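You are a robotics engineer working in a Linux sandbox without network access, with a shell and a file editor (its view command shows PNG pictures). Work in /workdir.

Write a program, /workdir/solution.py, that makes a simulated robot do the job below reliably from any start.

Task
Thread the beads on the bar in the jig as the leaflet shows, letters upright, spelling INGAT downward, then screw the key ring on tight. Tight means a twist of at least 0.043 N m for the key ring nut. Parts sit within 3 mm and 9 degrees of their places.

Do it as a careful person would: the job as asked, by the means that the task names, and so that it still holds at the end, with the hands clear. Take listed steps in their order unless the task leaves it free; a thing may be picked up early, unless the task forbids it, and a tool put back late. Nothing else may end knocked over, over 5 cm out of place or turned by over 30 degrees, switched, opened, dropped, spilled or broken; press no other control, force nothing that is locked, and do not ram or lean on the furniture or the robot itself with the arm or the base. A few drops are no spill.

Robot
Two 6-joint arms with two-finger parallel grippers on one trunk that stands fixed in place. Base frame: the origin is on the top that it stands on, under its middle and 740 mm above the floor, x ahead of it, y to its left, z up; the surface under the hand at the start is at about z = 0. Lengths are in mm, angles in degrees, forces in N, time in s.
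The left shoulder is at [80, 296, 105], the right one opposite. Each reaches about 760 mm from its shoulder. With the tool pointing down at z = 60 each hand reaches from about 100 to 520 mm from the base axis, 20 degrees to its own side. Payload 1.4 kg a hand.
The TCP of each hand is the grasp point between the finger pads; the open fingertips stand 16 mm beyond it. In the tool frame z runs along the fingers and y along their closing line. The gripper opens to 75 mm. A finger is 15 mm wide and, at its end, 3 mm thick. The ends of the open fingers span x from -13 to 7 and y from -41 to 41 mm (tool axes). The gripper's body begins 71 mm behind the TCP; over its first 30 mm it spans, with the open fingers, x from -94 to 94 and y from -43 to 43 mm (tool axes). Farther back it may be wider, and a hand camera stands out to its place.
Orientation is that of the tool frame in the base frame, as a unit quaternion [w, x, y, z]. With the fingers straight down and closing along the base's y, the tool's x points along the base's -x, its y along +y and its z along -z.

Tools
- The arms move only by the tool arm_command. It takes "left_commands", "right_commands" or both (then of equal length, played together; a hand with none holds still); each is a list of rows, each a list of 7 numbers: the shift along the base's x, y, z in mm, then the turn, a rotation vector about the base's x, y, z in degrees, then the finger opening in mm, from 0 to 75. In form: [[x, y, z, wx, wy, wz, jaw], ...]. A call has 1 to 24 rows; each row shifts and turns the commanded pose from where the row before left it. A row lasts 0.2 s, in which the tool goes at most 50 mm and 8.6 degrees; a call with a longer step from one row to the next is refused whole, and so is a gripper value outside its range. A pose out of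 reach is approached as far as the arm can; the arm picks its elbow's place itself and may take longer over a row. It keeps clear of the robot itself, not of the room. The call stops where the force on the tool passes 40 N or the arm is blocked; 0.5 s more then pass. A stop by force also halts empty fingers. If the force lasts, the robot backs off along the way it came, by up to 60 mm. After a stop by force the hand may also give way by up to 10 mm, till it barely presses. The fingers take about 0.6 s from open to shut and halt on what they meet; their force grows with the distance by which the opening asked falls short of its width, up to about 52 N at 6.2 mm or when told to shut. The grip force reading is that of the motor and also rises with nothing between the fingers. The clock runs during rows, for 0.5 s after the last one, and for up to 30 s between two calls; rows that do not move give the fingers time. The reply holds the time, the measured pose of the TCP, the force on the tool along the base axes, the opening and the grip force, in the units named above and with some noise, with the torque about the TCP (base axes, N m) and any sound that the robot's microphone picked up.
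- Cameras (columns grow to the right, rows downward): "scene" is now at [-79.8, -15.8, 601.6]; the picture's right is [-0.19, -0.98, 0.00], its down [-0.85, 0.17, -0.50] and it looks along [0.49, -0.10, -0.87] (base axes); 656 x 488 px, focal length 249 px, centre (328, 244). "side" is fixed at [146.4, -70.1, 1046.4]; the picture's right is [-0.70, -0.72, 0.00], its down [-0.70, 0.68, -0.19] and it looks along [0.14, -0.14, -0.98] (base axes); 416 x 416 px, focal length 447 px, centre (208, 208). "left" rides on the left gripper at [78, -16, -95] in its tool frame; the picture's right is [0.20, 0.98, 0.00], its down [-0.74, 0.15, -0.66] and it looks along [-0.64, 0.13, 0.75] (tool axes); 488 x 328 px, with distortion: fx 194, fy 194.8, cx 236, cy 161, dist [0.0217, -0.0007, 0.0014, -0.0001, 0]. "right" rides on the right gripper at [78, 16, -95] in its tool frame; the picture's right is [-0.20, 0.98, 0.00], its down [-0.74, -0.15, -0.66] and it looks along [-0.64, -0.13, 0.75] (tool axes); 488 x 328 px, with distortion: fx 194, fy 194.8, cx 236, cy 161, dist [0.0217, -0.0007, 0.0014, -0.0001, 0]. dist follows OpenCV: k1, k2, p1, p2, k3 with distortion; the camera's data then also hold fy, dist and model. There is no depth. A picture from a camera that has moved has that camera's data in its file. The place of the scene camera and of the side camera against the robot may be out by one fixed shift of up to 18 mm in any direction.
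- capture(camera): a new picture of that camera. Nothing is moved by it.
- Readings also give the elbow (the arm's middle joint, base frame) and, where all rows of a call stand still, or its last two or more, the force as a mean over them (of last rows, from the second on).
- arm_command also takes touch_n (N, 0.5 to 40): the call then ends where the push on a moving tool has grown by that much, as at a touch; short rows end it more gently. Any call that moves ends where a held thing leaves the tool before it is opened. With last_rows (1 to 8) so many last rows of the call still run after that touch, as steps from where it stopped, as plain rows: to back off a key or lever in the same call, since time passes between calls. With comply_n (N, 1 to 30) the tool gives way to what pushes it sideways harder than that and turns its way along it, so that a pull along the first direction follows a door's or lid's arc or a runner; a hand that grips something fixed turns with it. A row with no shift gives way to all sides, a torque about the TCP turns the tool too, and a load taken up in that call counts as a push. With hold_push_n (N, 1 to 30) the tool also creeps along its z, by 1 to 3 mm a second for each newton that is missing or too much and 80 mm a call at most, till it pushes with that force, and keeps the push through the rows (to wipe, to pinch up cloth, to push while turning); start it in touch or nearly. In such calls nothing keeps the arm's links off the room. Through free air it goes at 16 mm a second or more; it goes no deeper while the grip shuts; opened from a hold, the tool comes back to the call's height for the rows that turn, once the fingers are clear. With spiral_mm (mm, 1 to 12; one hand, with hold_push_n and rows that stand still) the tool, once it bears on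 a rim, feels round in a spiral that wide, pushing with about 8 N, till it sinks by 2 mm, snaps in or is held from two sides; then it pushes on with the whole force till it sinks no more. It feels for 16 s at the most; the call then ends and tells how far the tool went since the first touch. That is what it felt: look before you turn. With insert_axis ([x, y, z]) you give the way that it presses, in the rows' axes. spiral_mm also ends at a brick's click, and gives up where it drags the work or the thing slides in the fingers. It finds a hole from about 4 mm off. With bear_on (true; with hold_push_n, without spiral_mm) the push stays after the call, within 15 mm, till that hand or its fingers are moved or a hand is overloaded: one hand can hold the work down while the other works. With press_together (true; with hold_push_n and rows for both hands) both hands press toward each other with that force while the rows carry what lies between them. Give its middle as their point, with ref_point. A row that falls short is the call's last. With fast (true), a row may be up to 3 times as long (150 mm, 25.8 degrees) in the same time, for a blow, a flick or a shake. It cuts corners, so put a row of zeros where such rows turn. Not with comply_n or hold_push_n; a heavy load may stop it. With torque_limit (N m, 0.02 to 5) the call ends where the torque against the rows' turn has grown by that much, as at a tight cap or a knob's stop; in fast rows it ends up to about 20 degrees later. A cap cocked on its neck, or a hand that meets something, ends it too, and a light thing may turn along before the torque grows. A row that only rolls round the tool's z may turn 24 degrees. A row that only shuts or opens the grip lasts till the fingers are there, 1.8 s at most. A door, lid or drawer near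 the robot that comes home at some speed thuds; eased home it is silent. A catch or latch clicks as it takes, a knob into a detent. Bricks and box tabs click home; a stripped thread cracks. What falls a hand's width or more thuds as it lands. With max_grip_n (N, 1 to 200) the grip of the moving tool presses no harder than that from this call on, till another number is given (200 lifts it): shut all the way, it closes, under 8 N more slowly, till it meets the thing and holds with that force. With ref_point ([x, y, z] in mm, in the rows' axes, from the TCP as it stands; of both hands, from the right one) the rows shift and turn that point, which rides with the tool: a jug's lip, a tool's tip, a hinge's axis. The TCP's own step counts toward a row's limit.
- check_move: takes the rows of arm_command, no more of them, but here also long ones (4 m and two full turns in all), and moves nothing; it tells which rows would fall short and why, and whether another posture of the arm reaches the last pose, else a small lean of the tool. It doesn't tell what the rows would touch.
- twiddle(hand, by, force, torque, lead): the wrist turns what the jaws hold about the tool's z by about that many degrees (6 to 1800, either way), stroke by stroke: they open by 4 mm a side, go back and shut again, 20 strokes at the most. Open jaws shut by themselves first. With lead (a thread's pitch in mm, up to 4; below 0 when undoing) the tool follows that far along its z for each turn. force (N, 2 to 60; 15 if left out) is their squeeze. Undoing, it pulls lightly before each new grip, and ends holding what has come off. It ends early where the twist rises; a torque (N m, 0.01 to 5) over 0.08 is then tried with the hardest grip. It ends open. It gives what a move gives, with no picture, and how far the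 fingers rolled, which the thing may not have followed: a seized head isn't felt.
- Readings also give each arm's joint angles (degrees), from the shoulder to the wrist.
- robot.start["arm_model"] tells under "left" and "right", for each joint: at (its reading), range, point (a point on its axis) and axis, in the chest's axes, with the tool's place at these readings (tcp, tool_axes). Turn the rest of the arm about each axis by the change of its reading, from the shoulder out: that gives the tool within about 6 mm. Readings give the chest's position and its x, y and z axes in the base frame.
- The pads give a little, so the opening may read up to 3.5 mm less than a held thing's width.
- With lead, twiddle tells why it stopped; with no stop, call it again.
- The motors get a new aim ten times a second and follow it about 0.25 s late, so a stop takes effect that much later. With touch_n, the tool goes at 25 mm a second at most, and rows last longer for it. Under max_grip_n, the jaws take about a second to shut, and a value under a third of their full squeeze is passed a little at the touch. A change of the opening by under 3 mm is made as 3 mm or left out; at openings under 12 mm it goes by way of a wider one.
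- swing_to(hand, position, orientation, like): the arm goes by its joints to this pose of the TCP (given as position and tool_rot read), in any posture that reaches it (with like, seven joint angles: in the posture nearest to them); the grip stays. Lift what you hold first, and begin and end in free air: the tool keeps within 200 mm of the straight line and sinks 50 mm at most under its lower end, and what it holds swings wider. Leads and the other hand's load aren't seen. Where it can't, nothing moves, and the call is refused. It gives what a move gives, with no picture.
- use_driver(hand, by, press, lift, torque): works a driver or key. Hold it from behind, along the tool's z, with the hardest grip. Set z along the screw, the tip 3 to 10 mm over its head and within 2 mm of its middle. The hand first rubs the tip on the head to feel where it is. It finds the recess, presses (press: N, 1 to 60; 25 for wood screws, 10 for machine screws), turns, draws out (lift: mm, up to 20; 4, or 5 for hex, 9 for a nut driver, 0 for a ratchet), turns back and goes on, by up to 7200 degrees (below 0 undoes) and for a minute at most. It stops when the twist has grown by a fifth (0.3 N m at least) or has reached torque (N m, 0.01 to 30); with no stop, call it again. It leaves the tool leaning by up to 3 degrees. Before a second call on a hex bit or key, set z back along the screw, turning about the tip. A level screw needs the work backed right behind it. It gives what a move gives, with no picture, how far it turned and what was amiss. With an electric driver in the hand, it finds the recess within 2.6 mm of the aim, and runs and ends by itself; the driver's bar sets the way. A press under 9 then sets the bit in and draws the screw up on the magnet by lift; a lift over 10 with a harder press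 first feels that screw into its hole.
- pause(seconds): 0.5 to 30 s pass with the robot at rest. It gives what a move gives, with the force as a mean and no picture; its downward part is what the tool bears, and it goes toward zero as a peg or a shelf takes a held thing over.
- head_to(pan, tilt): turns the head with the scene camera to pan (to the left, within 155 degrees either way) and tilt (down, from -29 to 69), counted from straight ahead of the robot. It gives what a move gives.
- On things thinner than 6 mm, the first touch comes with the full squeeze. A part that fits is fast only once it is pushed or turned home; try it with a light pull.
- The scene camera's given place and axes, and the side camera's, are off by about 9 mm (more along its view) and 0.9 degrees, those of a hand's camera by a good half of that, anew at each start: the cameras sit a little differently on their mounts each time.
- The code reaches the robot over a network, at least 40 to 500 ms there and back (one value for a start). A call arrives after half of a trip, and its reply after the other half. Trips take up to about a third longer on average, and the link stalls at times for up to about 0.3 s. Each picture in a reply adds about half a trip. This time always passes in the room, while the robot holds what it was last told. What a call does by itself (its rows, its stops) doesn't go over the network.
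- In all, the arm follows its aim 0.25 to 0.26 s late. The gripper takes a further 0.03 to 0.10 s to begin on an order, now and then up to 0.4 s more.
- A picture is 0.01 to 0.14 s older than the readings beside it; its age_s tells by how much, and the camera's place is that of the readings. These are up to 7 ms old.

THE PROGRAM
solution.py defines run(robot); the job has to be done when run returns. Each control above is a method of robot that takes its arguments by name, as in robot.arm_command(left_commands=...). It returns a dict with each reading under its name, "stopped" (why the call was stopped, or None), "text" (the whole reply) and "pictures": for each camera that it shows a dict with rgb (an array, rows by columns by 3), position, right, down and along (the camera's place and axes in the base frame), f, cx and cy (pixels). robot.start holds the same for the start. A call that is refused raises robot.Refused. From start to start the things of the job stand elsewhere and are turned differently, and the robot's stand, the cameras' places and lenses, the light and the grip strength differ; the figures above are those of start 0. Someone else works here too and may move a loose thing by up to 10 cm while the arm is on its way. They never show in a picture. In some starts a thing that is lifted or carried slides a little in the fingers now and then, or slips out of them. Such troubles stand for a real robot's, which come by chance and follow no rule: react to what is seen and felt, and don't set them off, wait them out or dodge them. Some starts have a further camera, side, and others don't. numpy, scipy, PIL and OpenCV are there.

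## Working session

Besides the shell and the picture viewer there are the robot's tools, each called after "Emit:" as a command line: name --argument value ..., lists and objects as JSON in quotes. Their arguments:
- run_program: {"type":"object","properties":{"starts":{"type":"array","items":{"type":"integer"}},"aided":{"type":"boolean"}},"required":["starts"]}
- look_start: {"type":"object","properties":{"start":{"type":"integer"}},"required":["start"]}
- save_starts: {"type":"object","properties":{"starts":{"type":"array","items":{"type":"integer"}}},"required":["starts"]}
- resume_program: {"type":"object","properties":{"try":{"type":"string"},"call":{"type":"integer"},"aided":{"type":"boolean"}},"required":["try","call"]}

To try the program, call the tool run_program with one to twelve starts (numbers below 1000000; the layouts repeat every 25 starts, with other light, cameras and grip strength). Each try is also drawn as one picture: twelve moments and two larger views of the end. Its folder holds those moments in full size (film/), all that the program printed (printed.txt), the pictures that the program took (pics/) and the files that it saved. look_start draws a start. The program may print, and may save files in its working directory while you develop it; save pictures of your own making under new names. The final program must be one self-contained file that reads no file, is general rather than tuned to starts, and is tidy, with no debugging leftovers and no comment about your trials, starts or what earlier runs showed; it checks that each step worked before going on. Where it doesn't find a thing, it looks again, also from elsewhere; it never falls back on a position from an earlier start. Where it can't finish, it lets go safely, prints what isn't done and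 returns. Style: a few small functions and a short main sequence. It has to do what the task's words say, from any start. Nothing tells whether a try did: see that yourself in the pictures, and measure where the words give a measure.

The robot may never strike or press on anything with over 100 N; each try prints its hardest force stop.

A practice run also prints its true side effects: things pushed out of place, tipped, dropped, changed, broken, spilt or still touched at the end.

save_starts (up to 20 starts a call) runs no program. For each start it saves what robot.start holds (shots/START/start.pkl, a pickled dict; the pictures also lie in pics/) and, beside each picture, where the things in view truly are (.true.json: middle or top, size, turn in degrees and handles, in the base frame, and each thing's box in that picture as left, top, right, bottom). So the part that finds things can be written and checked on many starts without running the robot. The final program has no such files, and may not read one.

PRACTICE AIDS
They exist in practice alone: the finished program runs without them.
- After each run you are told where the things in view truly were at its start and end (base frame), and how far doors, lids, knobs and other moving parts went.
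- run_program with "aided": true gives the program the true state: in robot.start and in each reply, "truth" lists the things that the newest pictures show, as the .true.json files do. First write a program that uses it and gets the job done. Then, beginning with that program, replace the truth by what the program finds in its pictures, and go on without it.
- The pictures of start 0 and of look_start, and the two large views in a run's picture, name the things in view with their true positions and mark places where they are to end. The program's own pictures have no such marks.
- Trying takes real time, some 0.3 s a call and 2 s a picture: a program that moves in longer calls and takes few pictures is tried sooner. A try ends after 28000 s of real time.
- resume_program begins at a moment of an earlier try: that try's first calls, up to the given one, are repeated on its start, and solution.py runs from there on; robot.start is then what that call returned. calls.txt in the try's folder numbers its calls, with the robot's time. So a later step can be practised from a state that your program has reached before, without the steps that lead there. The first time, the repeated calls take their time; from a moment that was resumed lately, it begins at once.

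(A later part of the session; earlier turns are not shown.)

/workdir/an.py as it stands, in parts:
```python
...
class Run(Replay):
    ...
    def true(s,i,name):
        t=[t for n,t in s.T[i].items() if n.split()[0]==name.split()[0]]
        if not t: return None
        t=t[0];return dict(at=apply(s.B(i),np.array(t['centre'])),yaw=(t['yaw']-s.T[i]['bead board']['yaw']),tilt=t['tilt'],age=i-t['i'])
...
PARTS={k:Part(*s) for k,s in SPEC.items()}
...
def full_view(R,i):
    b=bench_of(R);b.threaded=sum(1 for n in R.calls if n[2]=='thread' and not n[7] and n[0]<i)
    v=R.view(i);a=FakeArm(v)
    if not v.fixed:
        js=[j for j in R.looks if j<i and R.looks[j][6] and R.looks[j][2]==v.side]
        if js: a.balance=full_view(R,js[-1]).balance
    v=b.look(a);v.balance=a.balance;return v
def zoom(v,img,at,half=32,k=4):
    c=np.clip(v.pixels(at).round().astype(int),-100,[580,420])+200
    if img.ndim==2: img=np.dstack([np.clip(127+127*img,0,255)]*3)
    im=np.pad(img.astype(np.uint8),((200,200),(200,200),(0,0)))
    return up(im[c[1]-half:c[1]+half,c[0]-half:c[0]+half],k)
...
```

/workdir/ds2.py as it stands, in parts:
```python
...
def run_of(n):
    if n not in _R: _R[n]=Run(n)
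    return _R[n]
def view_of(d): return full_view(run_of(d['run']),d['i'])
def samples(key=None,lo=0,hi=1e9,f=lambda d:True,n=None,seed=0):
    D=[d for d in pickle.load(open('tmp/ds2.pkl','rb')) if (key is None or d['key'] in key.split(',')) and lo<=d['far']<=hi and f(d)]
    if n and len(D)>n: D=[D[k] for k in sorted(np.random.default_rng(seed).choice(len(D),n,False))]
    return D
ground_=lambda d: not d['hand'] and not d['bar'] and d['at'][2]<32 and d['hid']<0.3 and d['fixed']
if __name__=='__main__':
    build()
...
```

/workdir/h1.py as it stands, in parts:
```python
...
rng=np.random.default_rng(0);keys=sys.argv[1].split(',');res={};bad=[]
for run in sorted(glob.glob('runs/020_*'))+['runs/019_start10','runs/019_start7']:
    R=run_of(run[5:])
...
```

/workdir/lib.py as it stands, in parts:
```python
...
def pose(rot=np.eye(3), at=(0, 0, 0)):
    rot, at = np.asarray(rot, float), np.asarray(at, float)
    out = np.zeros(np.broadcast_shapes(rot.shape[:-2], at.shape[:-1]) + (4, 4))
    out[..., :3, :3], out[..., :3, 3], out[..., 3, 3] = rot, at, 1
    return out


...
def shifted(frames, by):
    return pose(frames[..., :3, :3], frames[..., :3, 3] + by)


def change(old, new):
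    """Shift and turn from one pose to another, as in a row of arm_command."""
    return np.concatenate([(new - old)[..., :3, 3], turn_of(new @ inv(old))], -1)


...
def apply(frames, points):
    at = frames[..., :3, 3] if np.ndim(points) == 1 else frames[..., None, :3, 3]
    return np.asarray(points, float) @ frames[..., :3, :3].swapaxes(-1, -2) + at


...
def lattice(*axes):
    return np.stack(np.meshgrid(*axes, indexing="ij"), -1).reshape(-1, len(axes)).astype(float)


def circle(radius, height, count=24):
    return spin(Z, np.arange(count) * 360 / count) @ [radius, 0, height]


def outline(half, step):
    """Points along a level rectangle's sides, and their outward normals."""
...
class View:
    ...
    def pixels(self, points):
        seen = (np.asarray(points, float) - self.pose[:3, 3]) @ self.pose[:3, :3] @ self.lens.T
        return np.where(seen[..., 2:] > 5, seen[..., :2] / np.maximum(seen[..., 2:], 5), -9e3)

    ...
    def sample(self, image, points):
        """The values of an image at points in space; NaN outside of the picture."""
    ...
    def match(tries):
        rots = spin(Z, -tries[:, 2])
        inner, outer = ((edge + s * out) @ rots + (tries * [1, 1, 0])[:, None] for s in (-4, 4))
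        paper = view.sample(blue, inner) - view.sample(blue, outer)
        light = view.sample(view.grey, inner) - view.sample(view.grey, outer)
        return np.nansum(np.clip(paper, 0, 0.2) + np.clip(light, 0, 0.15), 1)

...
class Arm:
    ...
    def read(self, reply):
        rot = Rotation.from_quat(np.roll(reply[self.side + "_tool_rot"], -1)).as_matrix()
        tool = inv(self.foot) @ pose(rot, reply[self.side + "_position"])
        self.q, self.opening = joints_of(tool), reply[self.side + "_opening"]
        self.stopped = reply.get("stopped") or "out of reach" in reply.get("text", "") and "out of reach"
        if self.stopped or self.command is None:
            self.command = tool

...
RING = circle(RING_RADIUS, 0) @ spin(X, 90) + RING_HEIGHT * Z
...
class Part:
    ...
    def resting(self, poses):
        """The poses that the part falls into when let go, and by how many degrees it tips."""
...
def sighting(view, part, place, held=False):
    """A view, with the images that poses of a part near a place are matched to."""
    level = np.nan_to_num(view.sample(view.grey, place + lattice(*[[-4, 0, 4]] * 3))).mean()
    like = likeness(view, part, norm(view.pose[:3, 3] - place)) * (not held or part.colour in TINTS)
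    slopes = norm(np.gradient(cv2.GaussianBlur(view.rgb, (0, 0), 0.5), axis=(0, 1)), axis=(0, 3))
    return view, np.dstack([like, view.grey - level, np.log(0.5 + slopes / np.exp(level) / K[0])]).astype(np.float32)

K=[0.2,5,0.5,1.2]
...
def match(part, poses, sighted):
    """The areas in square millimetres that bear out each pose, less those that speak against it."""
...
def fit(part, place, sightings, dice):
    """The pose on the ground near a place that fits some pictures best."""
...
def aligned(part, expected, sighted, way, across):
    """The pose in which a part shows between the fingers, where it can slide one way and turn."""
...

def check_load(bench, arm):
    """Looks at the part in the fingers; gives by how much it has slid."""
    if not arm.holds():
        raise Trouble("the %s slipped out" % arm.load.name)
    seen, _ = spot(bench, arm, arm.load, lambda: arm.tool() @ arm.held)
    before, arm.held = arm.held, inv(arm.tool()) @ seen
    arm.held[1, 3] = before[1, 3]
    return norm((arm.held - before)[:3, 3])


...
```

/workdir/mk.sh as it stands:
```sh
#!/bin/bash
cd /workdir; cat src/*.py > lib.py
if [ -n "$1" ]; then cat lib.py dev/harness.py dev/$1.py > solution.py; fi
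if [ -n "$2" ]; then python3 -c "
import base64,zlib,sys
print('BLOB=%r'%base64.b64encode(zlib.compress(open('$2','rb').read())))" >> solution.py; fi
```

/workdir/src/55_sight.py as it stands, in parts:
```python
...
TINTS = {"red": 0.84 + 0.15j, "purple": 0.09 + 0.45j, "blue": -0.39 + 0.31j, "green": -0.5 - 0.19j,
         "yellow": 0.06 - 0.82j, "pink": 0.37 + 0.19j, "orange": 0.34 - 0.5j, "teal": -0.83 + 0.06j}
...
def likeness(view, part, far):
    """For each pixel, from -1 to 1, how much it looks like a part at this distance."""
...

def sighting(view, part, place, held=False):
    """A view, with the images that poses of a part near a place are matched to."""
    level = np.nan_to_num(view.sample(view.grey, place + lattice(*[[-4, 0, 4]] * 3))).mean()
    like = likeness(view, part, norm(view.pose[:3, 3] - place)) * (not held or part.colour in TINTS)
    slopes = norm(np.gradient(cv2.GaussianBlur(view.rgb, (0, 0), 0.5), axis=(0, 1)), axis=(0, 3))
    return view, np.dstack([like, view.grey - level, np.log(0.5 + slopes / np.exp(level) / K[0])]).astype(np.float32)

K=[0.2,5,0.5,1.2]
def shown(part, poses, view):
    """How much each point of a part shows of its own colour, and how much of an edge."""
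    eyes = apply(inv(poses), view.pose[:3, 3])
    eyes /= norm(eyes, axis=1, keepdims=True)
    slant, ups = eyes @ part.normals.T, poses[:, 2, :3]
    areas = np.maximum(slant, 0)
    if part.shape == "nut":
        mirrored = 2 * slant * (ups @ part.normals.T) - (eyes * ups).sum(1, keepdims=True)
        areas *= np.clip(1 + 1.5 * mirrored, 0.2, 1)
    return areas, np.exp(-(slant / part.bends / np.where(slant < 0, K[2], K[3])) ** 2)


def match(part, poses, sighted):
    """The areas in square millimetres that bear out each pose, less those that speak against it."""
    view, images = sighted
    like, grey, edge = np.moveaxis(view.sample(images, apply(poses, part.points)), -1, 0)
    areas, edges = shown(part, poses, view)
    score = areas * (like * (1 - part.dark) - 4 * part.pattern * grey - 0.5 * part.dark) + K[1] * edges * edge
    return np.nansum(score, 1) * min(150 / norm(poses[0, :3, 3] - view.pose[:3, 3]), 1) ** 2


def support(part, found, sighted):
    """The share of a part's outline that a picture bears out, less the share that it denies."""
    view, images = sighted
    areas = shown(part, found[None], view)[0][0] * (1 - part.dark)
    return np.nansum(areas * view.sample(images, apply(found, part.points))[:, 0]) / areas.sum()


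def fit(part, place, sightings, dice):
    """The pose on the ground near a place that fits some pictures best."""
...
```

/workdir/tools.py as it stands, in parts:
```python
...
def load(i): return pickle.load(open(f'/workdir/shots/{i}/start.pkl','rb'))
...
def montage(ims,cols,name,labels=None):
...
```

View /workdir/tmp/m.png

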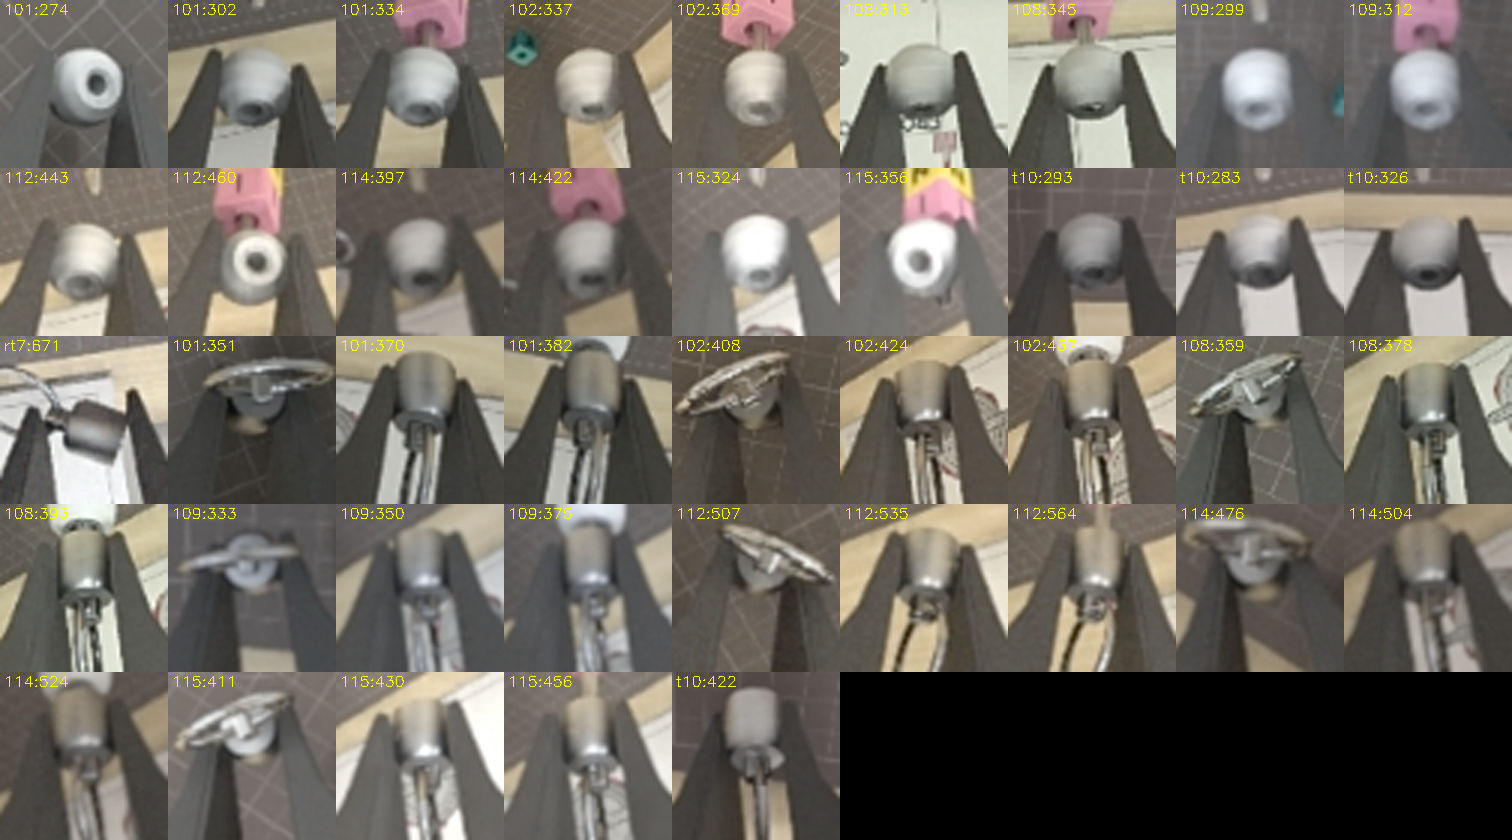

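```bash
cd /workdir && cat > h4.py <<'EOF'
from ds2 import *
import glob
# in-hand cases, cached with cropped images
def build():
    C=[]
    for run in sorted(glob.glob('runs/020_*'))+['runs/019_start10','runs/019_start7']:
        R=run_of(run[5:])
        for n in R.calls:
            if n[2]!='check_load' or n[7]: continue
            i=n[0];a=n[5][1];key=a['load'].split()[0];t=R.true(i,key)
            if t['age']: continue
            p=PARTS[key];T=a['tool'];P=T@a['held'];c=12.6*Z*(key=='key');P=shifted(P,t['at']-apply(P,c))
            tilt=np.degrees(np.arccos(P[2,2]));dt=min(abs(tilt-t['tilt']),abs(180-tilt-t['tilt']) if p.reversible else 999)
            if run[5:8]=='019' and dt>8: continue
            C.append(dict(run=run[5:],i=i,key=key,P=P,T=T,dt=dt,tilt=t['tilt']))
    pickle.dump(C,open('tmp/h4.pkl','wb'))
def cases(keys,n=None):
    C=[c for c in pickle.load(open('tmp/h4.pkl','rb')) if c['key'] in keys.split(',')]
    if n and len(C)>n: C=[C[k] for k in sorted(np.random.default_rng(0).choice(len(C),n,False))]
    for c in C: c['v']=full_view(run_of(c['run']),c['i'])
    return C
def mad(x): return 1.48*np.median(abs(x-np.median(x)))
def test(C,show=False):
    rng=np.random.default_rng(0);res={};bad=[]
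    for c in C:
        p,T,P,v=PARTS[c['key']],c['T'],c['P'],c['v'];way=Z-T[2,1]*T[:3,1];way/=norm(way)
        E=shifted(P,way*rng.uniform(-2,5));s=sighting(v,p,E[:3,3],True);F=aligned(p,E,s,way,T[:3,1]);d=change(P,F)
        r=(d[:3]@way,d[:3]@T[:3,1],norm(d[3:]),c['dt'],match(p,F[None],s)[0]);res.setdefault(p.shape,[]).append(r)
        if show and (abs(r[0])>1.8 or abs(r[2]-c['dt'])>14):
            im=zoom(v,255*(v.rgb/255)**.7,P[:3,3],24,3).copy();cc=v.pixels(P[:3,3]).round()
            for Q,col in((P,(0,255,0)),(F,(255,0,0))): cv2.line(im,*[tuple(((v.pixels(apply(Q,z*Z))-cc+24.5)*3).astype(int)) for z in(0,7)],col,1)
            bad.append((im,f"{c['run'][-3:]}:{c['i']} {r[0]:.1f} {r[2]:.0f}/{c['dt']:.0f}"))
    for k,r in res.items():
        r=np.array(r);print(f"  {k} {len(r)} slide {np.median(r[:,0]):.2f}±{mad(r[:,0]):.2f} max {abs(r[:,0]).max():.1f} y {r[:,1].mean():.2f}±{r[:,1].std():.2f} roll",np.percentile(r[r[:,3]<8,2],[50,90,100]).round(),'score',np.percentile(r[:,4],[0,10,50]).round())
    if bad: montage([b[0] for b in bad[:50]],10,'m',[b[1] for b in bad[:50]])
if __name__=='__main__':
    build()
    C=cases('white')+cases('key')+cases('red',20)+cases('purple,blue,green,yellow,pink',30)
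    for k in ([0.2,5,0.5,1.2],[0.2,2,0.5,1.2],[0.2,5,0.8,0.8],[0.1,5,0.5,1.2],[0.4,5,0.5,1.2],[0.2,10,0.5,1.2],[0.2,5,0.5,0.5]):
        K[:]=k;print(k);test(C)
EOF
time python3 h4.py
```

```text
[0.2, 5, 0.5, 1.2]
  round 30 slide -0.23±0.84 max 8.3 y 0.41±0.66 roll [11. 29. 47.] score [  0. 290. 442.]
  nut 32 slide -4.01±3.86 max 11.7 y 0.17±0.87 roll [53. 61. 61.] score [1890. 2523. 3299.]
  flower 20 slide 0.12±1.71 max 5.9 y 0.02±0.79 roll [49. 69. 82.] score [ 565.  701. 1219.]
  cube 30 slide -1.15±2.12 max 8.3 y 0.25±0.98 roll [16. 52. 81.] score [ 664.  738. 1249.]
[0.2, 2, 0.5, 1.2]
  round 30 slide -0.24±0.80 max 7.9 y 0.40±0.69 roll [ 8. 17. 22.] score [  0. 118. 180.]
  nut 32 slide -4.01±3.57 max 11.7 y 0.17±0.87 roll [53. 61. 61.] score [ 756. 1009. 1319.]
  flower 20 slide -0.45±1.39 max 3.3 y 0.12±0.63 roll [43. 58. 80.] score [358. 414. 502.]
  cube 30 slide -1.12±1.98 max 7.9 y 0.23±0.98 roll [11. 55. 81.] score [396. 405. 605.]
[0.2, 5, 0.8, 0.8]
  round 30 slide -0.36±0.76 max 8.3 y 0.45±0.68 roll [11. 31. 47.] score [  0. 273. 430.]
  nut 32 slide -4.01±3.42 max 10.8 y 0.24±1.01 roll [53. 57. 61.] score [2045. 2400. 3286.]
  flower 20 slide 0.20±1.50 max 4.9 y 0.08±0.77 roll [49. 70. 82.] score [ 563.  696. 1179.]
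  cube 30 slide -1.05±2.07 max 7.9 y 0.28±1.00 roll [19. 77. 81.] score [ 577.  704. 1238.]
[0.1, 5, 0.5, 1.2]
  round 30 slide -0.35±0.85 max 8.3 y 0.39±0.66 roll [12. 44. 52.] score [  0. 719. 879.]
  nut 32 slide -4.36±2.82 max 11.7 y 0.23±0.91 roll [53. 60. 61.] score [4235. 5261. 6093.]
  flower 20 slide -0.95±3.18 max 9.1 y -0.08±0.77 roll [49. 56. 80.] score [1675. 1860. 2295.]
  cube 30 slide -2.35±3.47 max 7.9 y 0.21±0.98 roll [44. 62. 77.] score [1105. 1595. 2297.]
[0.4, 5, 0.5, 1.2]
  round 30 slide -0.23±0.84 max 8.3 y 0.43±0.65 roll [ 8. 23. 47.] score [-27.   0.  93.]
  nut 32 slide -3.82±5.33 max 12.4 y 0.36±1.03 roll [14. 57. 77.] score [143. 566. 962.]
  flower 20 slide -0.43±0.80 max 1.7 y 0.10±0.64 roll [ 4. 56. 69.] score [192. 273. 409.]
  cube 30 slide -0.40±0.94 max 7.9 y 0.32±0.79 roll [ 0. 18. 81.] score [239. 328. 478.]
[0.2, 10, 0.5, 1.2]
  round 30 slide -0.35±0.85 max 8.7 y 0.37±0.64 roll [12. 45. 85.] score [  0. 643. 884.]
  nut 32 slide -4.01±3.86 max 11.7 y 0.17±0.87 roll [53. 61. 61.] score [3780. 5047. 6597.]
  flower 20 slide 0.34±1.74 max 13.6 y 0.10±0.84 roll [49. 65. 80.] score [ 909. 1234. 2398.]
  cube 30 slide -1.71±2.96 max 8.3 y 0.20±0.99 roll [41. 62. 81.] score [1123. 1319. 2561.]
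[0.2, 5, 0.5, 0.5]
  round 30 slide -0.11±0.80 max 8.7 y 0.48±0.65 roll [ 8. 28. 48.] score [  0. 183. 288.]
  nut 32 slide -4.32±2.35 max 10.6 y 0.29±0.94 roll [53. 57. 61.] score [1613. 2242. 2910.]
  flower 20 slide 0.69±1.57 max 5.4 y 0.14±0.70 roll [49. 56. 81.] score [ 451.  725. 1118.]
  cube 30 slide -0.68±3.07 max 7.9 y 0.40±0.97 roll [44. 70. 81.] score [ 553.  651. 1127.]
real	1m41.135s
user	2m54.127s
sys	0m9.140s
```

```bash
cd /workdir && python3 - <<'EOF'
import re
s=open('src/55_sight.py').read()
a=s.index('def sighting(');b=s.index('def support(')
s=s[:a]+'''def sighting(view, part, place, held=False):
    """A view, with the images that poses of a part near a place are matched to.

    They hold the likeness, the brightness, and the edges' strength times their doubled direction.
    """
    level = np.nan_to_num(view.sample(view.grey, place + lattice(*[[-4, 0, 4]] * 3))).mean()
    like = likeness(view, part, norm(view.pose[:3, 3] - place)) * (not held or part.colour in TINTS)
    down, right = np.gradient(cv2.GaussianBlur(view.rgb, (0, 0), K[4]) / np.exp(level), axis=(0, 1))
    edges = ((right + 1j * down) ** 2).mean(2) + 1e-9
    edges *= np.log1p(np.sqrt(abs(edges)) / K[0]) / abs(edges)
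    return view, np.dstack([like, view.grey - level, edges.real, edges.imag]).astype(np.float32)

K=[0.2,5,0.5,0.5,0.5]
def shown(part, poses, view):
    """How much each point of a part shows of its own colour, and how much of its outline."""
    eyes = apply(inv(poses), view.pose[:3, 3])
    eyes /= norm(eyes, axis=1, keepdims=True)
    slant, ups = eyes @ part.normals.T, poses[:, 2, :3]
    areas = np.maximum(slant, 0)
    if part.shape == "nut":
        mirrored = 2 * slant * (ups @ part.normals.T) - (eyes * ups).sum(1, keepdims=True)
        areas *= np.clip(1 + 1.5 * mirrored, 0.2, 1)
    return areas, np.exp(-(slant / part.bends / K[2]) ** 2) * np.where(part.points[:, 2] < 8, 1, K[3])


def match(part, poses, sighted):
    """The areas in square millimetres that bear out each pose, less those that speak against it."""
    view, images = sighted
    like, grey, *edge = np.moveaxis(view.sample(images, apply(poses, part.points)), -1, 0)
    areas, rims = shown(part, poses, view)
    right, down = np.moveaxis(view.pose[:3, :2].T @ poses[:, :3, :3] @ part.normals.T, 1, 0)
    score = (areas * (like * (1 - part.dark) - 4 * part.pattern * grey - 0.5 * part.dark)
             + K[1] * rims * (edge[0] * (right ** 2 - down ** 2) + edge[1] * 2 * right * down))
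    return np.nansum(score, 1) * min(150 / norm(poses[0, :3, 3] - view.pose[:3, 3]), 1) ** 2


'''+s[b:]
open('src/55_sight.py','w').write(s)
EOF
./mk.sh; cat > h5.py <<'EOF'
from h4 import *
C=cases('white')+cases('key')+cases('red',16)+cases('purple,blue,green,yellow,pink',24)
for k in eval(sys.argv[1]):
    K[:]=k;print(k);test(C,True)
EOF
export OMP_NUM_THREADS=1 OPENBLAS_NUM_THREADS=1; time python3 h5.py "[[0.2,5,0.5,0.5,0.5],[0.05,3,0.5,0.3,0.5],[0.5,10,0.5,0.3,0.5],[0.2,5,0.8,0.3,0.5]]"
```

```text
[0.2, 5, 0.5, 0.5, 0.5]
  round 30 slide -0.44±0.71 max 8.3 y 0.43±0.64 roll [ 8. 15. 19.] score [  0. 165. 224.]
  nut 32 slide 0.55±7.47 max 13.1 y 0.22±0.95 roll [34. 64. 77.] score [191. 268. 582.]
  flower 16 slide 0.11±1.11 max 3.2 y 0.07±0.76 roll [49. 61. 65.] score [627. 657. 750.]
  cube 24 slide -0.49±0.30 max 6.1 y 0.30±0.83 roll [ 7. 57. 81.] score [416. 457. 523.]
[0.05, 3, 0.5, 0.3, 0.5]
  round 30 slide -0.36±0.72 max 8.3 y 0.43±0.65 roll [ 8. 19. 26.] score [  0. 228. 308.]
  nut 32 slide 2.17±7.26 max 12.8 y 0.29±0.92 roll [49. 68. 69.] score [228. 281. 617.]
  flower 16 slide -2.39±2.15 max 4.4 y -0.00±0.93 roll [49. 61. 65.] score [834. 902. 979.]
  cube 24 slide -0.50±0.47 max 4.9 y 0.30±0.85 roll [11. 57. 81.] score [457. 521. 635.]
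[0.5, 10, 0.5, 0.3, 0.5]
  round 30 slide -0.44±0.71 max 6.3 y 0.41±0.62 roll [ 8. 15. 19.] score [  0. 160. 224.]
  nut 32 slide 1.14±8.02 max 12.1 y 0.24±0.99 roll [34. 64. 69.] score [172. 196. 512.]
  flower 16 slide 0.29±1.18 max 3.2 y 0.15±0.72 roll [49. 61. 65.] score [585. 648. 777.]
  cube 24 slide -0.45±0.32 max 6.1 y 0.28±0.86 roll [ 4. 22. 81.] score [248. 445. 522.]
[0.2, 5, 0.8, 0.3, 0.5]
  round 30 slide -0.31±0.76 max 6.3 y 0.43±0.62 roll [11. 18. 22.] score [  0. 246. 339.]
  nut 32 slide 3.43±8.54 max 12.8 y -0.08±1.01 roll [37. 69. 77.] score [214. 269. 521.]
  flower 16 slide 0.12±1.04 max 3.2 y 0.10±0.75 roll [49. 62. 65.] score [612. 656. 737.]
  cube 24 slide -0.50±0.51 max 4.9 y 0.28±0.88 roll [13. 57. 81.] score [457. 508. 624.]
real	1m1.911s
user	0m59.992s
sys	0m4.908s
```

View /workdir/tmp/m.png

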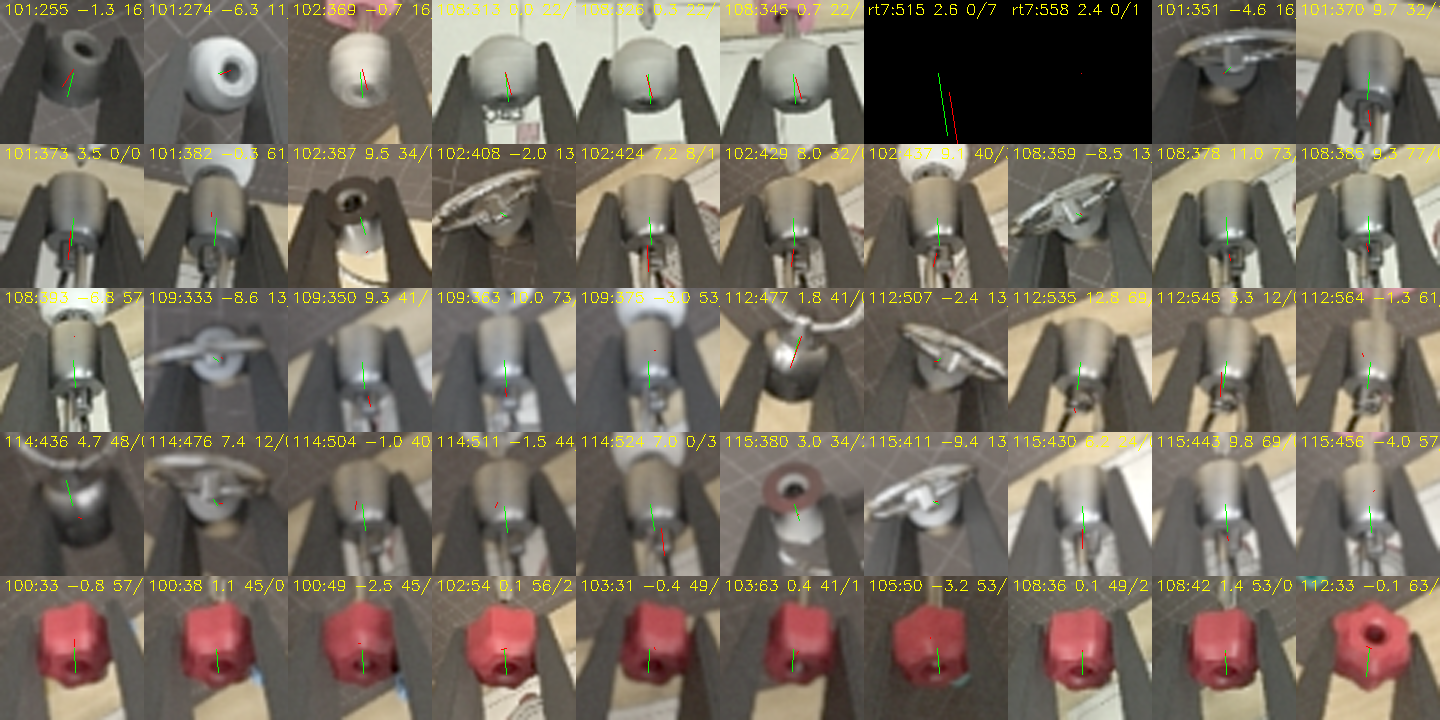

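```bash
cd /workdir && cat > h6.py <<'EOF'
from ds2 import *
import glob
rows=[]
for run in sorted(glob.glob('runs/020_*'))+sorted(glob.glob('runs/019_*')):
    R=run_of(run[5:]);last=None
    for n in R.calls:
        if n[2]=='take' and not n[7]: last=n;k=0
        if n[2]!='check_load' or last is None: continue
        i=n[0];a=n[5][1];key=a['load'].split()[0];t=R.true(i,key);k+=1
        if t['age'] or k>1: continue
        p=PARTS[key];P=a['tool']@last[5][1]['held'];e=t['at']-apply(P,12.6*Z*(key=='key'))
        tilt=np.degrees(np.arccos(P[2,2]));dt=min(abs(tilt-t['tilt']),abs(180-tilt-t['tilt']) if p.reversible else 999)
        x=a['tool'][:3,0]*[1,1,0];x/=norm(x);thr=last[4][3][4]
        rows.append((run[5:8]+run[14:],i,key,thr,e@x,e@a['tool'][:3,1],e[2],dt))
for thr in (True,False):
  for keys in ('red','purple blue green yellow pink','white','key'):
    r=np.array([x[4:] for x in rows if x[3]==thr and x[2] in keys.split()])
    if len(r): print(thr,keys[:6],len(r),'med',np.median(r,0).round(2),'sd',r.std(0).round(2),'max',abs(r).max(0).round(1))
print([(x[0],x[1],x[2],x[3],np.round(x[4:],1).tolist()) for x in rows if abs(x[4])>1.3 or abs(x[6])>1.8 or x[7]>7])
EOF
python3 h6.py
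```

```text
True red 15 med [-1.  -0.4  0.2  0.6] sd [ 1.2  0.7  0.9 21.4] max [ 3.3  1.7  1.7 86.5]
True purple 57 med [-0.6 -0.5  0.2  0.4] sd [2.2 0.5 0.8 0.4] max [10.2  1.6  3.3  2.5]
True white 9 med [-0.4 -0.2  0.5  0.9] sd [2.2 0.5 0.6 0.6] max [4.  1.4 0.9 1.8]
True key 7 med [-0.6 -0.3 -0.5  0.6] sd [1.6 0.2 0.7 0.2] max [2.5 0.7 1.  0.8]
False red 2 med [ 1.8  0.1 -1.5  1.7] sd [0.8 0.1 0.6 1.4] max [2.6 0.3 2.  3.1]
False purple 21 med [-0.3  0.3 -0.3  1.2] sd [ 1.6  0.6  2.1 51.5] max [  5.4   1.2   8.2 178.4]
False white 12 med [-29.5  -7.9 -38.4  11.5] sd [77.5 87.7 14.8 30.5] max [124.2 190.9  45.1  89.9]
False key 13 med [-0.4 -0.1 -0.6  0.2] sd [1.4 0.6 1.  7.7] max [ 3.9  1.7  2.6 29.2]
[('020100', 33, 'red', True, [-2.6, -0.3, 0.9, 0.4]), ('020100', 67, 'purple', True, [-4.0, -1.0, 0.7, 0.4]), ('020100', 115, 'blue', True, [-4.0, -1.3, 0.0, 0.5]), ('020101', 30, 'red', True, [-2.1, -0.4, -0.0, 0.3]), ('020101', 109, 'blue', True, [-3.1, 0.0, 0.0, 1.1]), ('020101', 140, 'green', False, [-2.1, 0.4, -0.3, 1.2]), ('020101', 199, 'yellow', True, [-1.5, -0.2, 2.2, 0.9]), ('020101', 230, 'pink', True, [-1.6, 0.3, 1.5, 0.4]), ('020101', 255, 'white', False, [-3.4, 0.4, 0.4, 1.2]), ('020101', 274, 'white', False, [0.8, -0.1, -0.9, 18.3]), ('020101', 351, 'key', False, [-1.1, 0.5, -2.6, 0.3]), ('020101', 370, 'key', True, [1.4, 0.0, -0.7, 0.6]), ('020102', 128, 'purple', True, [-2.0, -0.3, 0.2, 0.6]), ('020102', 172, 'blue', True, [-2.0, -0.2, 0.9, 0.1]), ('020102', 256, 'yellow', True, [-1.9, -0.3, 1.1, 0.4]), ('020102', 337, 'white', True, [-3.9, -0.0, -0.2, 1.7]), ('020102', 387, 'key', False, [-2.3, 0.4, 0.0, 0.2]), ('020103', 31, 'red', True, [-3.3, -0.5, -0.3, 0.6]), ('020103', 178, 'green', True, [-1.8, -1.0, 0.9, 0.7]), ('020104', 155, 'purple', False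, [0.2, 0.0, -0.4, 8.2]), ('020104', 190, 'purple', False, [-1.5, -1.2, 1.2, 77.9]), ('020104', 277, 'purple', False, [0.9, 0.3, -0.9, 21.3]), ('020104', 308, 'purple', False, [-0.5, 0.1, -8.2, 2.3]), ('020104', 328, 'purple', False, [-0.6, 0.3, -2.8, 20.0]), ('020104', 411, 'purple', False, [-0.3, 0.3, 2.1, 0.3]), ('020104', 433, 'purple', False, [0.9, 0.4, -2.1, 1.4]), ('020106', 68, 'purple', False, [-2.6, -0.8, -0.9, 169.6]), ('020106', 121, 'blue', True, [3.2, -0.8, -1.4, 0.6]), ('020108', 66, 'purple', True, [2.5, -0.1, -0.3, 0.2]), ('020108', 110, 'blue', False, [-2.4, -0.2, -2.6, 0.3]), ('020108', 176, 'green', True, [-2.9, -0.4, 0.9, 0.5]), ('020108', 313, 'white', True, [4.0, 0.1, 0.3, 0.9]), ('020109', 333, 'key', False, [-1.3, -0.9, -1.5, 4.5]), ('020112', 33, 'red', True, [1.2, 0.3, -1.7, 86.5]), ('020112', 83, 'red', False, [2.6, -0.0, -2.0, 0.2]), ('020112', 185, 'purple', False, [-1.5, -0.6, -0.5, 0.5]), ('020112', 443, 'white', True, [-1.9, -0.4, 0.6, 1.7]), ('020112', 535, 'key', True, [-1.8, -0.5, 1.0, 0.7]), ('020114', 74, 'purple', False, [0.7, 0.3, -0.9, 178.4]), ('020114', 230, 'green', False, [5.4, 1.0, 0.2, 1.2]), ('020114', 476, 'key', False, [-2.6, -0.4, -1.1, 0.2]), ('020114', 504, 'key', True, [2.5, -0.7, -0.5, 0.8]), ('020115', 39, 'red', True, [-1.7, -0.8, 0.2, 0.6]), ('020115', 85, 'purple', False, [-0.2, -0.4, 1.4, 21.7]), ('020115', 103, 'purple', False, [-1.3, 0.3, 0.8, 0.2]), ('020115', 125, 'purple', True, [-2.7, -0.8, 0.6, 0.4]), ('020115', 174, 'blue', True, [1.4, -0.7, -3.3, 0.5]), ('020115', 217, 'green', True, [-3.2, -0.8, 0.2, 1.3]), ('020115', 253, 'yellow', True, [-2.7, 0.0, 1.7, 0.7]), ('020115', 287, 'pink', True, [-2.4, -0.3, -0.3, 0.3]), ('020115', 324, 'white', True, [-1.4, -0.2, -0.2, 0.2]), ('020115', 430, 'key', True,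 [-2.0, -0.3, -0.7, 0.3]), ('01910', 155, 'green', True, [10.2, -1.4, -0.6, 2.5]), ('01910', 261, 'pink', True, [-1.5, -1.5, 0.7, 0.6]), ('01910', 326, 'white', True, [1.9, -0.4, 0.6, 0.9]), ('01910', 422, 'key', False, [-3.9, 0.1, -0.6, 29.2]), ('0197', 186, 'green', True, [5.8, -0.6, -0.4, 0.3]), ('0197', 273, 'yellow', True, [-1.8, -0.7, -0.1, 0.7]), ('0197', 402, 'white', False, [-115.3, 9.0, -42.5, 89.9]), ('0197', 426, 'white', False, [-98.2, -60.9, -39.3, 16.2]), ('0197', 453, 'white', False, [-75.1, -15.7, -38.0, 1.4]), ('0197', 487, 'white', False, [-55.6, -52.0, -39.8, 11.1]), ('0197', 515, 'white', False, [60.2, 190.9, -37.8, 6.9]), ('0197', 558, 'white', False, [124.2, 165.1, -35.9, 1.2]), ('0197', 587, 'white', False, [-109.1, -41.2, -38.8, 16.2]), ('0197', 625, 'white', False, [76.5, 5.6, -45.1, 89.9]), ('0197', 649, 'white', False, [-97.0, -87.6, -38.5, 11.9]), ('0197', 671, 'white', False, [20.4, -111.7, -38.2, 10.7])]
```

```bash
cd /workdir && cat > g6.py <<'EOF'
from ds2 import *
from multiprocessing import Pool
def mad(x): return 1.48*np.median(abs(x-np.median(x)))
def one(d,Ks):
    global dice
    v=view_of(d);p=PARTS[d['key']];p.pose=None;out=[]
    for k in Ks:
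        K[:]=k;rng=np.random.default_rng(d['i']);place=d['at']+rng.normal(0,2,3)*[1,1,0]
        if d['key']=='key' and d['tilt']<30: place[2]-=12.6
        s=sighting(v,p,place);F=fit(p,place,[s],rng);R0,tp=p.resting(F)
        if tp<(20 if p.shape=='round' else 8): F=R0
        e=apply(F,12.6*Z*(d['key']=='key'))-d['at'];w=(d['at']-v.pose[:3,3])*[1,1,0];w/=norm(w)
        tilt=np.degrees(np.arccos(np.clip(F[2,2],-1,1)));dt=min(abs(tilt-d['tilt']),abs(180-tilt-d['tilt']) if p.reversible else 999)
        m={'red':60,'key':180}.get(d['key'],90);yaw=(np.degrees(np.arctan2(F[1,0],F[0,0]))-d['yaw']+m/2)%m-m/2
        out.append((e@w,e@np.cross(Z,w),dt,yaw*(d['tilt']<5 and p.shape!='round'),support(p,F,s),F))
    return out
def overlay(d,F,k=3):
    v=view_of(d);p=PARTS[d['key']];h=int(150/d['far']*(30 if d['key']=='key' else 18));k=144/(2*h)
    im=cv2.resize(zoom(v,255*(v.rgb/255)**.7,d['at'],h,1),(144,144),interpolation=cv2.INTER_CUBIC);cc=v.pixels(d['at']).round()
    f=lambda P:((v.pixels(apply(F,P))-cc+h+.5)*k*8).astype(np.int32)
    cv2.polylines(im,[cv2.convexHull(f(p.points[p.points[:,2]<7.5]))],True,(255,0,0),1,shift=3)
    cv2.polylines(im,[f(circle(2,7,8))],True,(0,255,0),1,shift=3)
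    if p.shape=='nut': cv2.polylines(im,[f(RING)],True,(255,0,0),1,shift=3)
    return im
def run_(a): return one(*a)
if __name__=='__main__':
    keys,lo,hi,n,Ks=sys.argv[1],int(sys.argv[2]),int(sys.argv[3]),int(sys.argv[4]),eval(sys.argv[5])
    bad=[]
    for key in keys.split():
        D=samples(key,lo,hi,lambda d:ground_(d) and d['opening']>24,n)
        with Pool(2) as P: O=P.map(run_,[(d,Ks) for d in D],chunksize=4)
        for j,k in enumerate(Ks):
            for name,sel in(('up',[d['tilt']<30 for d in D]),('ly',[d['tilt']>=30 for d in D])):
                r=np.array([o[j][:5] for o,s in zip(O,sel) if s])
                if len(r): print(key[:6],k,name,len(r),f"far {np.median(r[:,0]):.2f}±{mad(r[:,0]):.2f} side {np.median(r[:,1]):.2f}±{mad(r[:,1]):.2f} >1.5:{(norm(r[:,:2],axis=1)>1.5).sum()} tilt>12:{(r[:,2]>12).sum()} yaw±{mad(r[:,3]):.1f} supp",np.percentile(r[:,4],[0,10,50]).round(2).tolist())
        for d,o in zip(D,O):
            r=o[-1]
            if sys.argv[6:] or norm(r[:2])>1.5 or r[2]>12: bad.append((overlay(d,r[5]),f"{d['run'][2:3]+d['run'][9:]}:{d['i']} {r[0]:.1f} {r[2]:.0f}"))
    if bad: montage([b[0] for b in bad[:50]],10,'m',[b[1] for b in bad[:50]])
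EOF
export OMP_NUM_THREADS=1 OPENBLAS_NUM_THREADS=1; time python3 g6.py "white key" 0 200 70 "[[0.2,3,0.5,0.5,0.5],[0.2,0,0.5,0.5,0.5]]"
```

```text
white [0.2, 3, 0.5, 0.5, 0.5] up 54 far 0.02±0.56 side 0.29±0.58 >1.5:9 tilt>12:10 yaw±0.0 supp [-0.14, 0.08, 0.91]
white [0.2, 3, 0.5, 0.5, 0.5] ly 16 far 0.34±0.81 side 0.19±0.25 >1.5:2 tilt>12:3 yaw±0.0 supp [0.31, 0.32, 0.6]
white [0.2, 0, 0.5, 0.5, 0.5] up 54 far 0.20±0.70 side 0.23±0.56 >1.5:15 tilt>12:3 yaw±0.0 supp [0.0, 0.15, 0.93]
white [0.2, 0, 0.5, 0.5, 0.5] ly 16 far 0.62±0.71 side 0.35±0.47 >1.5:3 tilt>12:1 yaw±0.0 supp [0.33, 0.34, 0.62]
key [0.2, 3, 0.5, 0.5, 0.5] up 7 far -6.87±2.00 side 0.42±0.35 >1.5:6 tilt>12:6 yaw±62.1 supp [-0.07, -0.02, 0.32]
key [0.2, 3, 0.5, 0.5, 0.5] ly 63 far -4.95±11.13 side -1.14±6.11 >1.5:63 tilt>12:56 yaw±0.0 supp [-0.85, -0.7, 0.1]
key [0.2, 0, 0.5, 0.5, 0.5] up 7 far -1.50±5.62 side 0.46±0.30 >1.5:5 tilt>12:4 yaw±2.9 supp [0.05, 0.11, 0.3]
key [0.2, 0, 0.5, 0.5, 0.5] ly 63 far 1.32±13.85 side 0.35±4.33 >1.5:63 tilt>12:42 yaw±0.0 supp [0.0, 0.28, 0.59]
real	1m18.574s
user	1m59.807s
sys	0m10.097s
```

View /workdir/tmp/m.png

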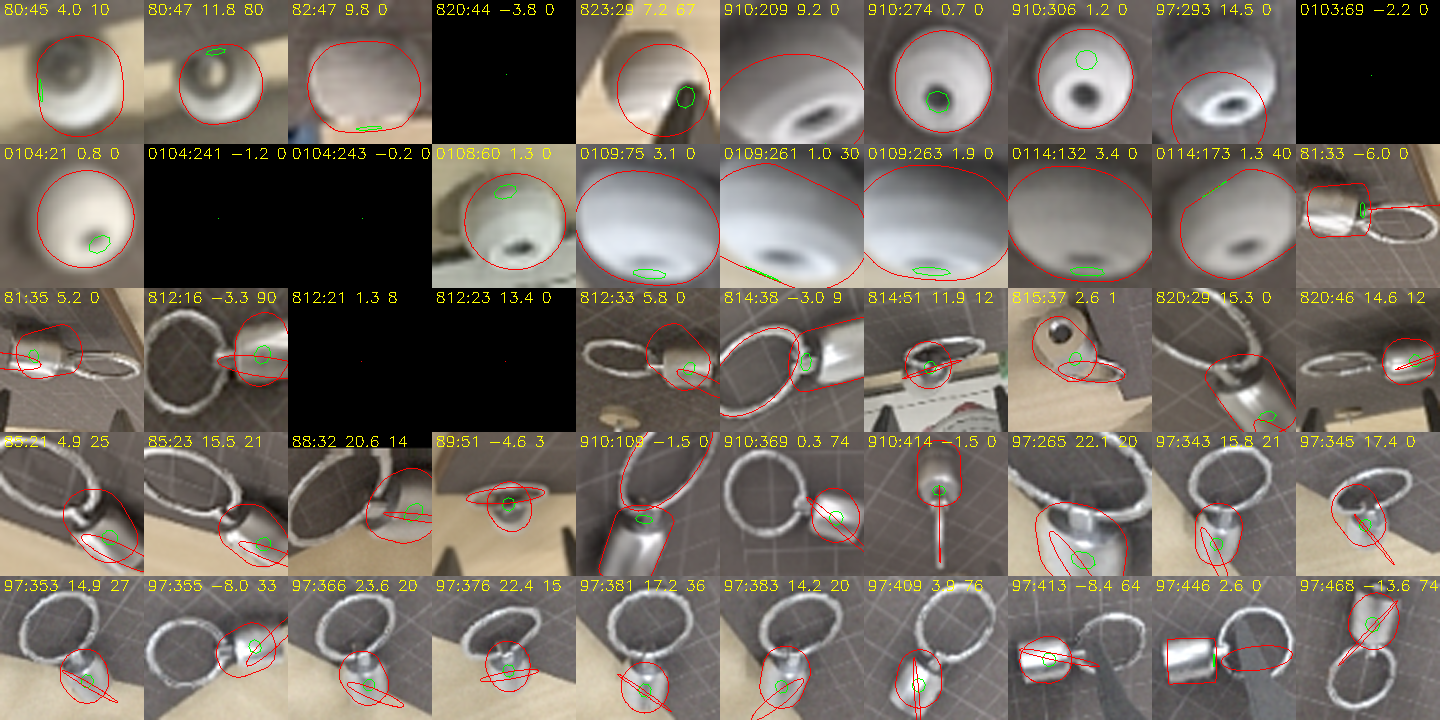

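```bash
cd /workdir && python3 - <<'EOF'
from ds2 import *
from collections import Counter
for k in ('key','white','red'):
    D=samples(k,0,400,ground_)
    S=set((d['run'],tuple(np.round(d['at']/3)),d['tilt'],round(d['at'][2])) for d in D)
    print(k,sorted(Counter((s[2],s[3]) for s in S).items()))
R=run_of('020_start101');print([t for n,t in R.T[20].items() if n.startswith(('key','charm'))])
EOF
```

```text
key [((0, 27), 9), ((85, 9), 2), ((89, 7), 2), ((89, 15), 2), ((90, 15), 45)]
white [((0, 7), 1), ((0, 15), 21), ((80, 8), 2), ((80, 16), 1), ((100, 8), 2), ((180, 7), 2), ((180, 15), 1)]
red [((0, 15), 26), ((90, 8), 2), ((90, 16), 2), ((180, 15), 1)]
[{'name': 'key ring nut', 'centre': [306.0, 200.0, 15.0], 'size': [24.0, 14.0, 38.0], 'yaw': -169.0, 'tilt': 90, 'foot_top_z': [8.0, 22.0], 'i': 20}, {'name': 'charm bar', 'centre': [290.0, 71.0, 76.0], 'size': [10.0, 10.0, 130.0], 'yaw': -135.0, 'tilt': 0, 'foot_top_z': [11.0, 142.0], 'i': 20}]
```

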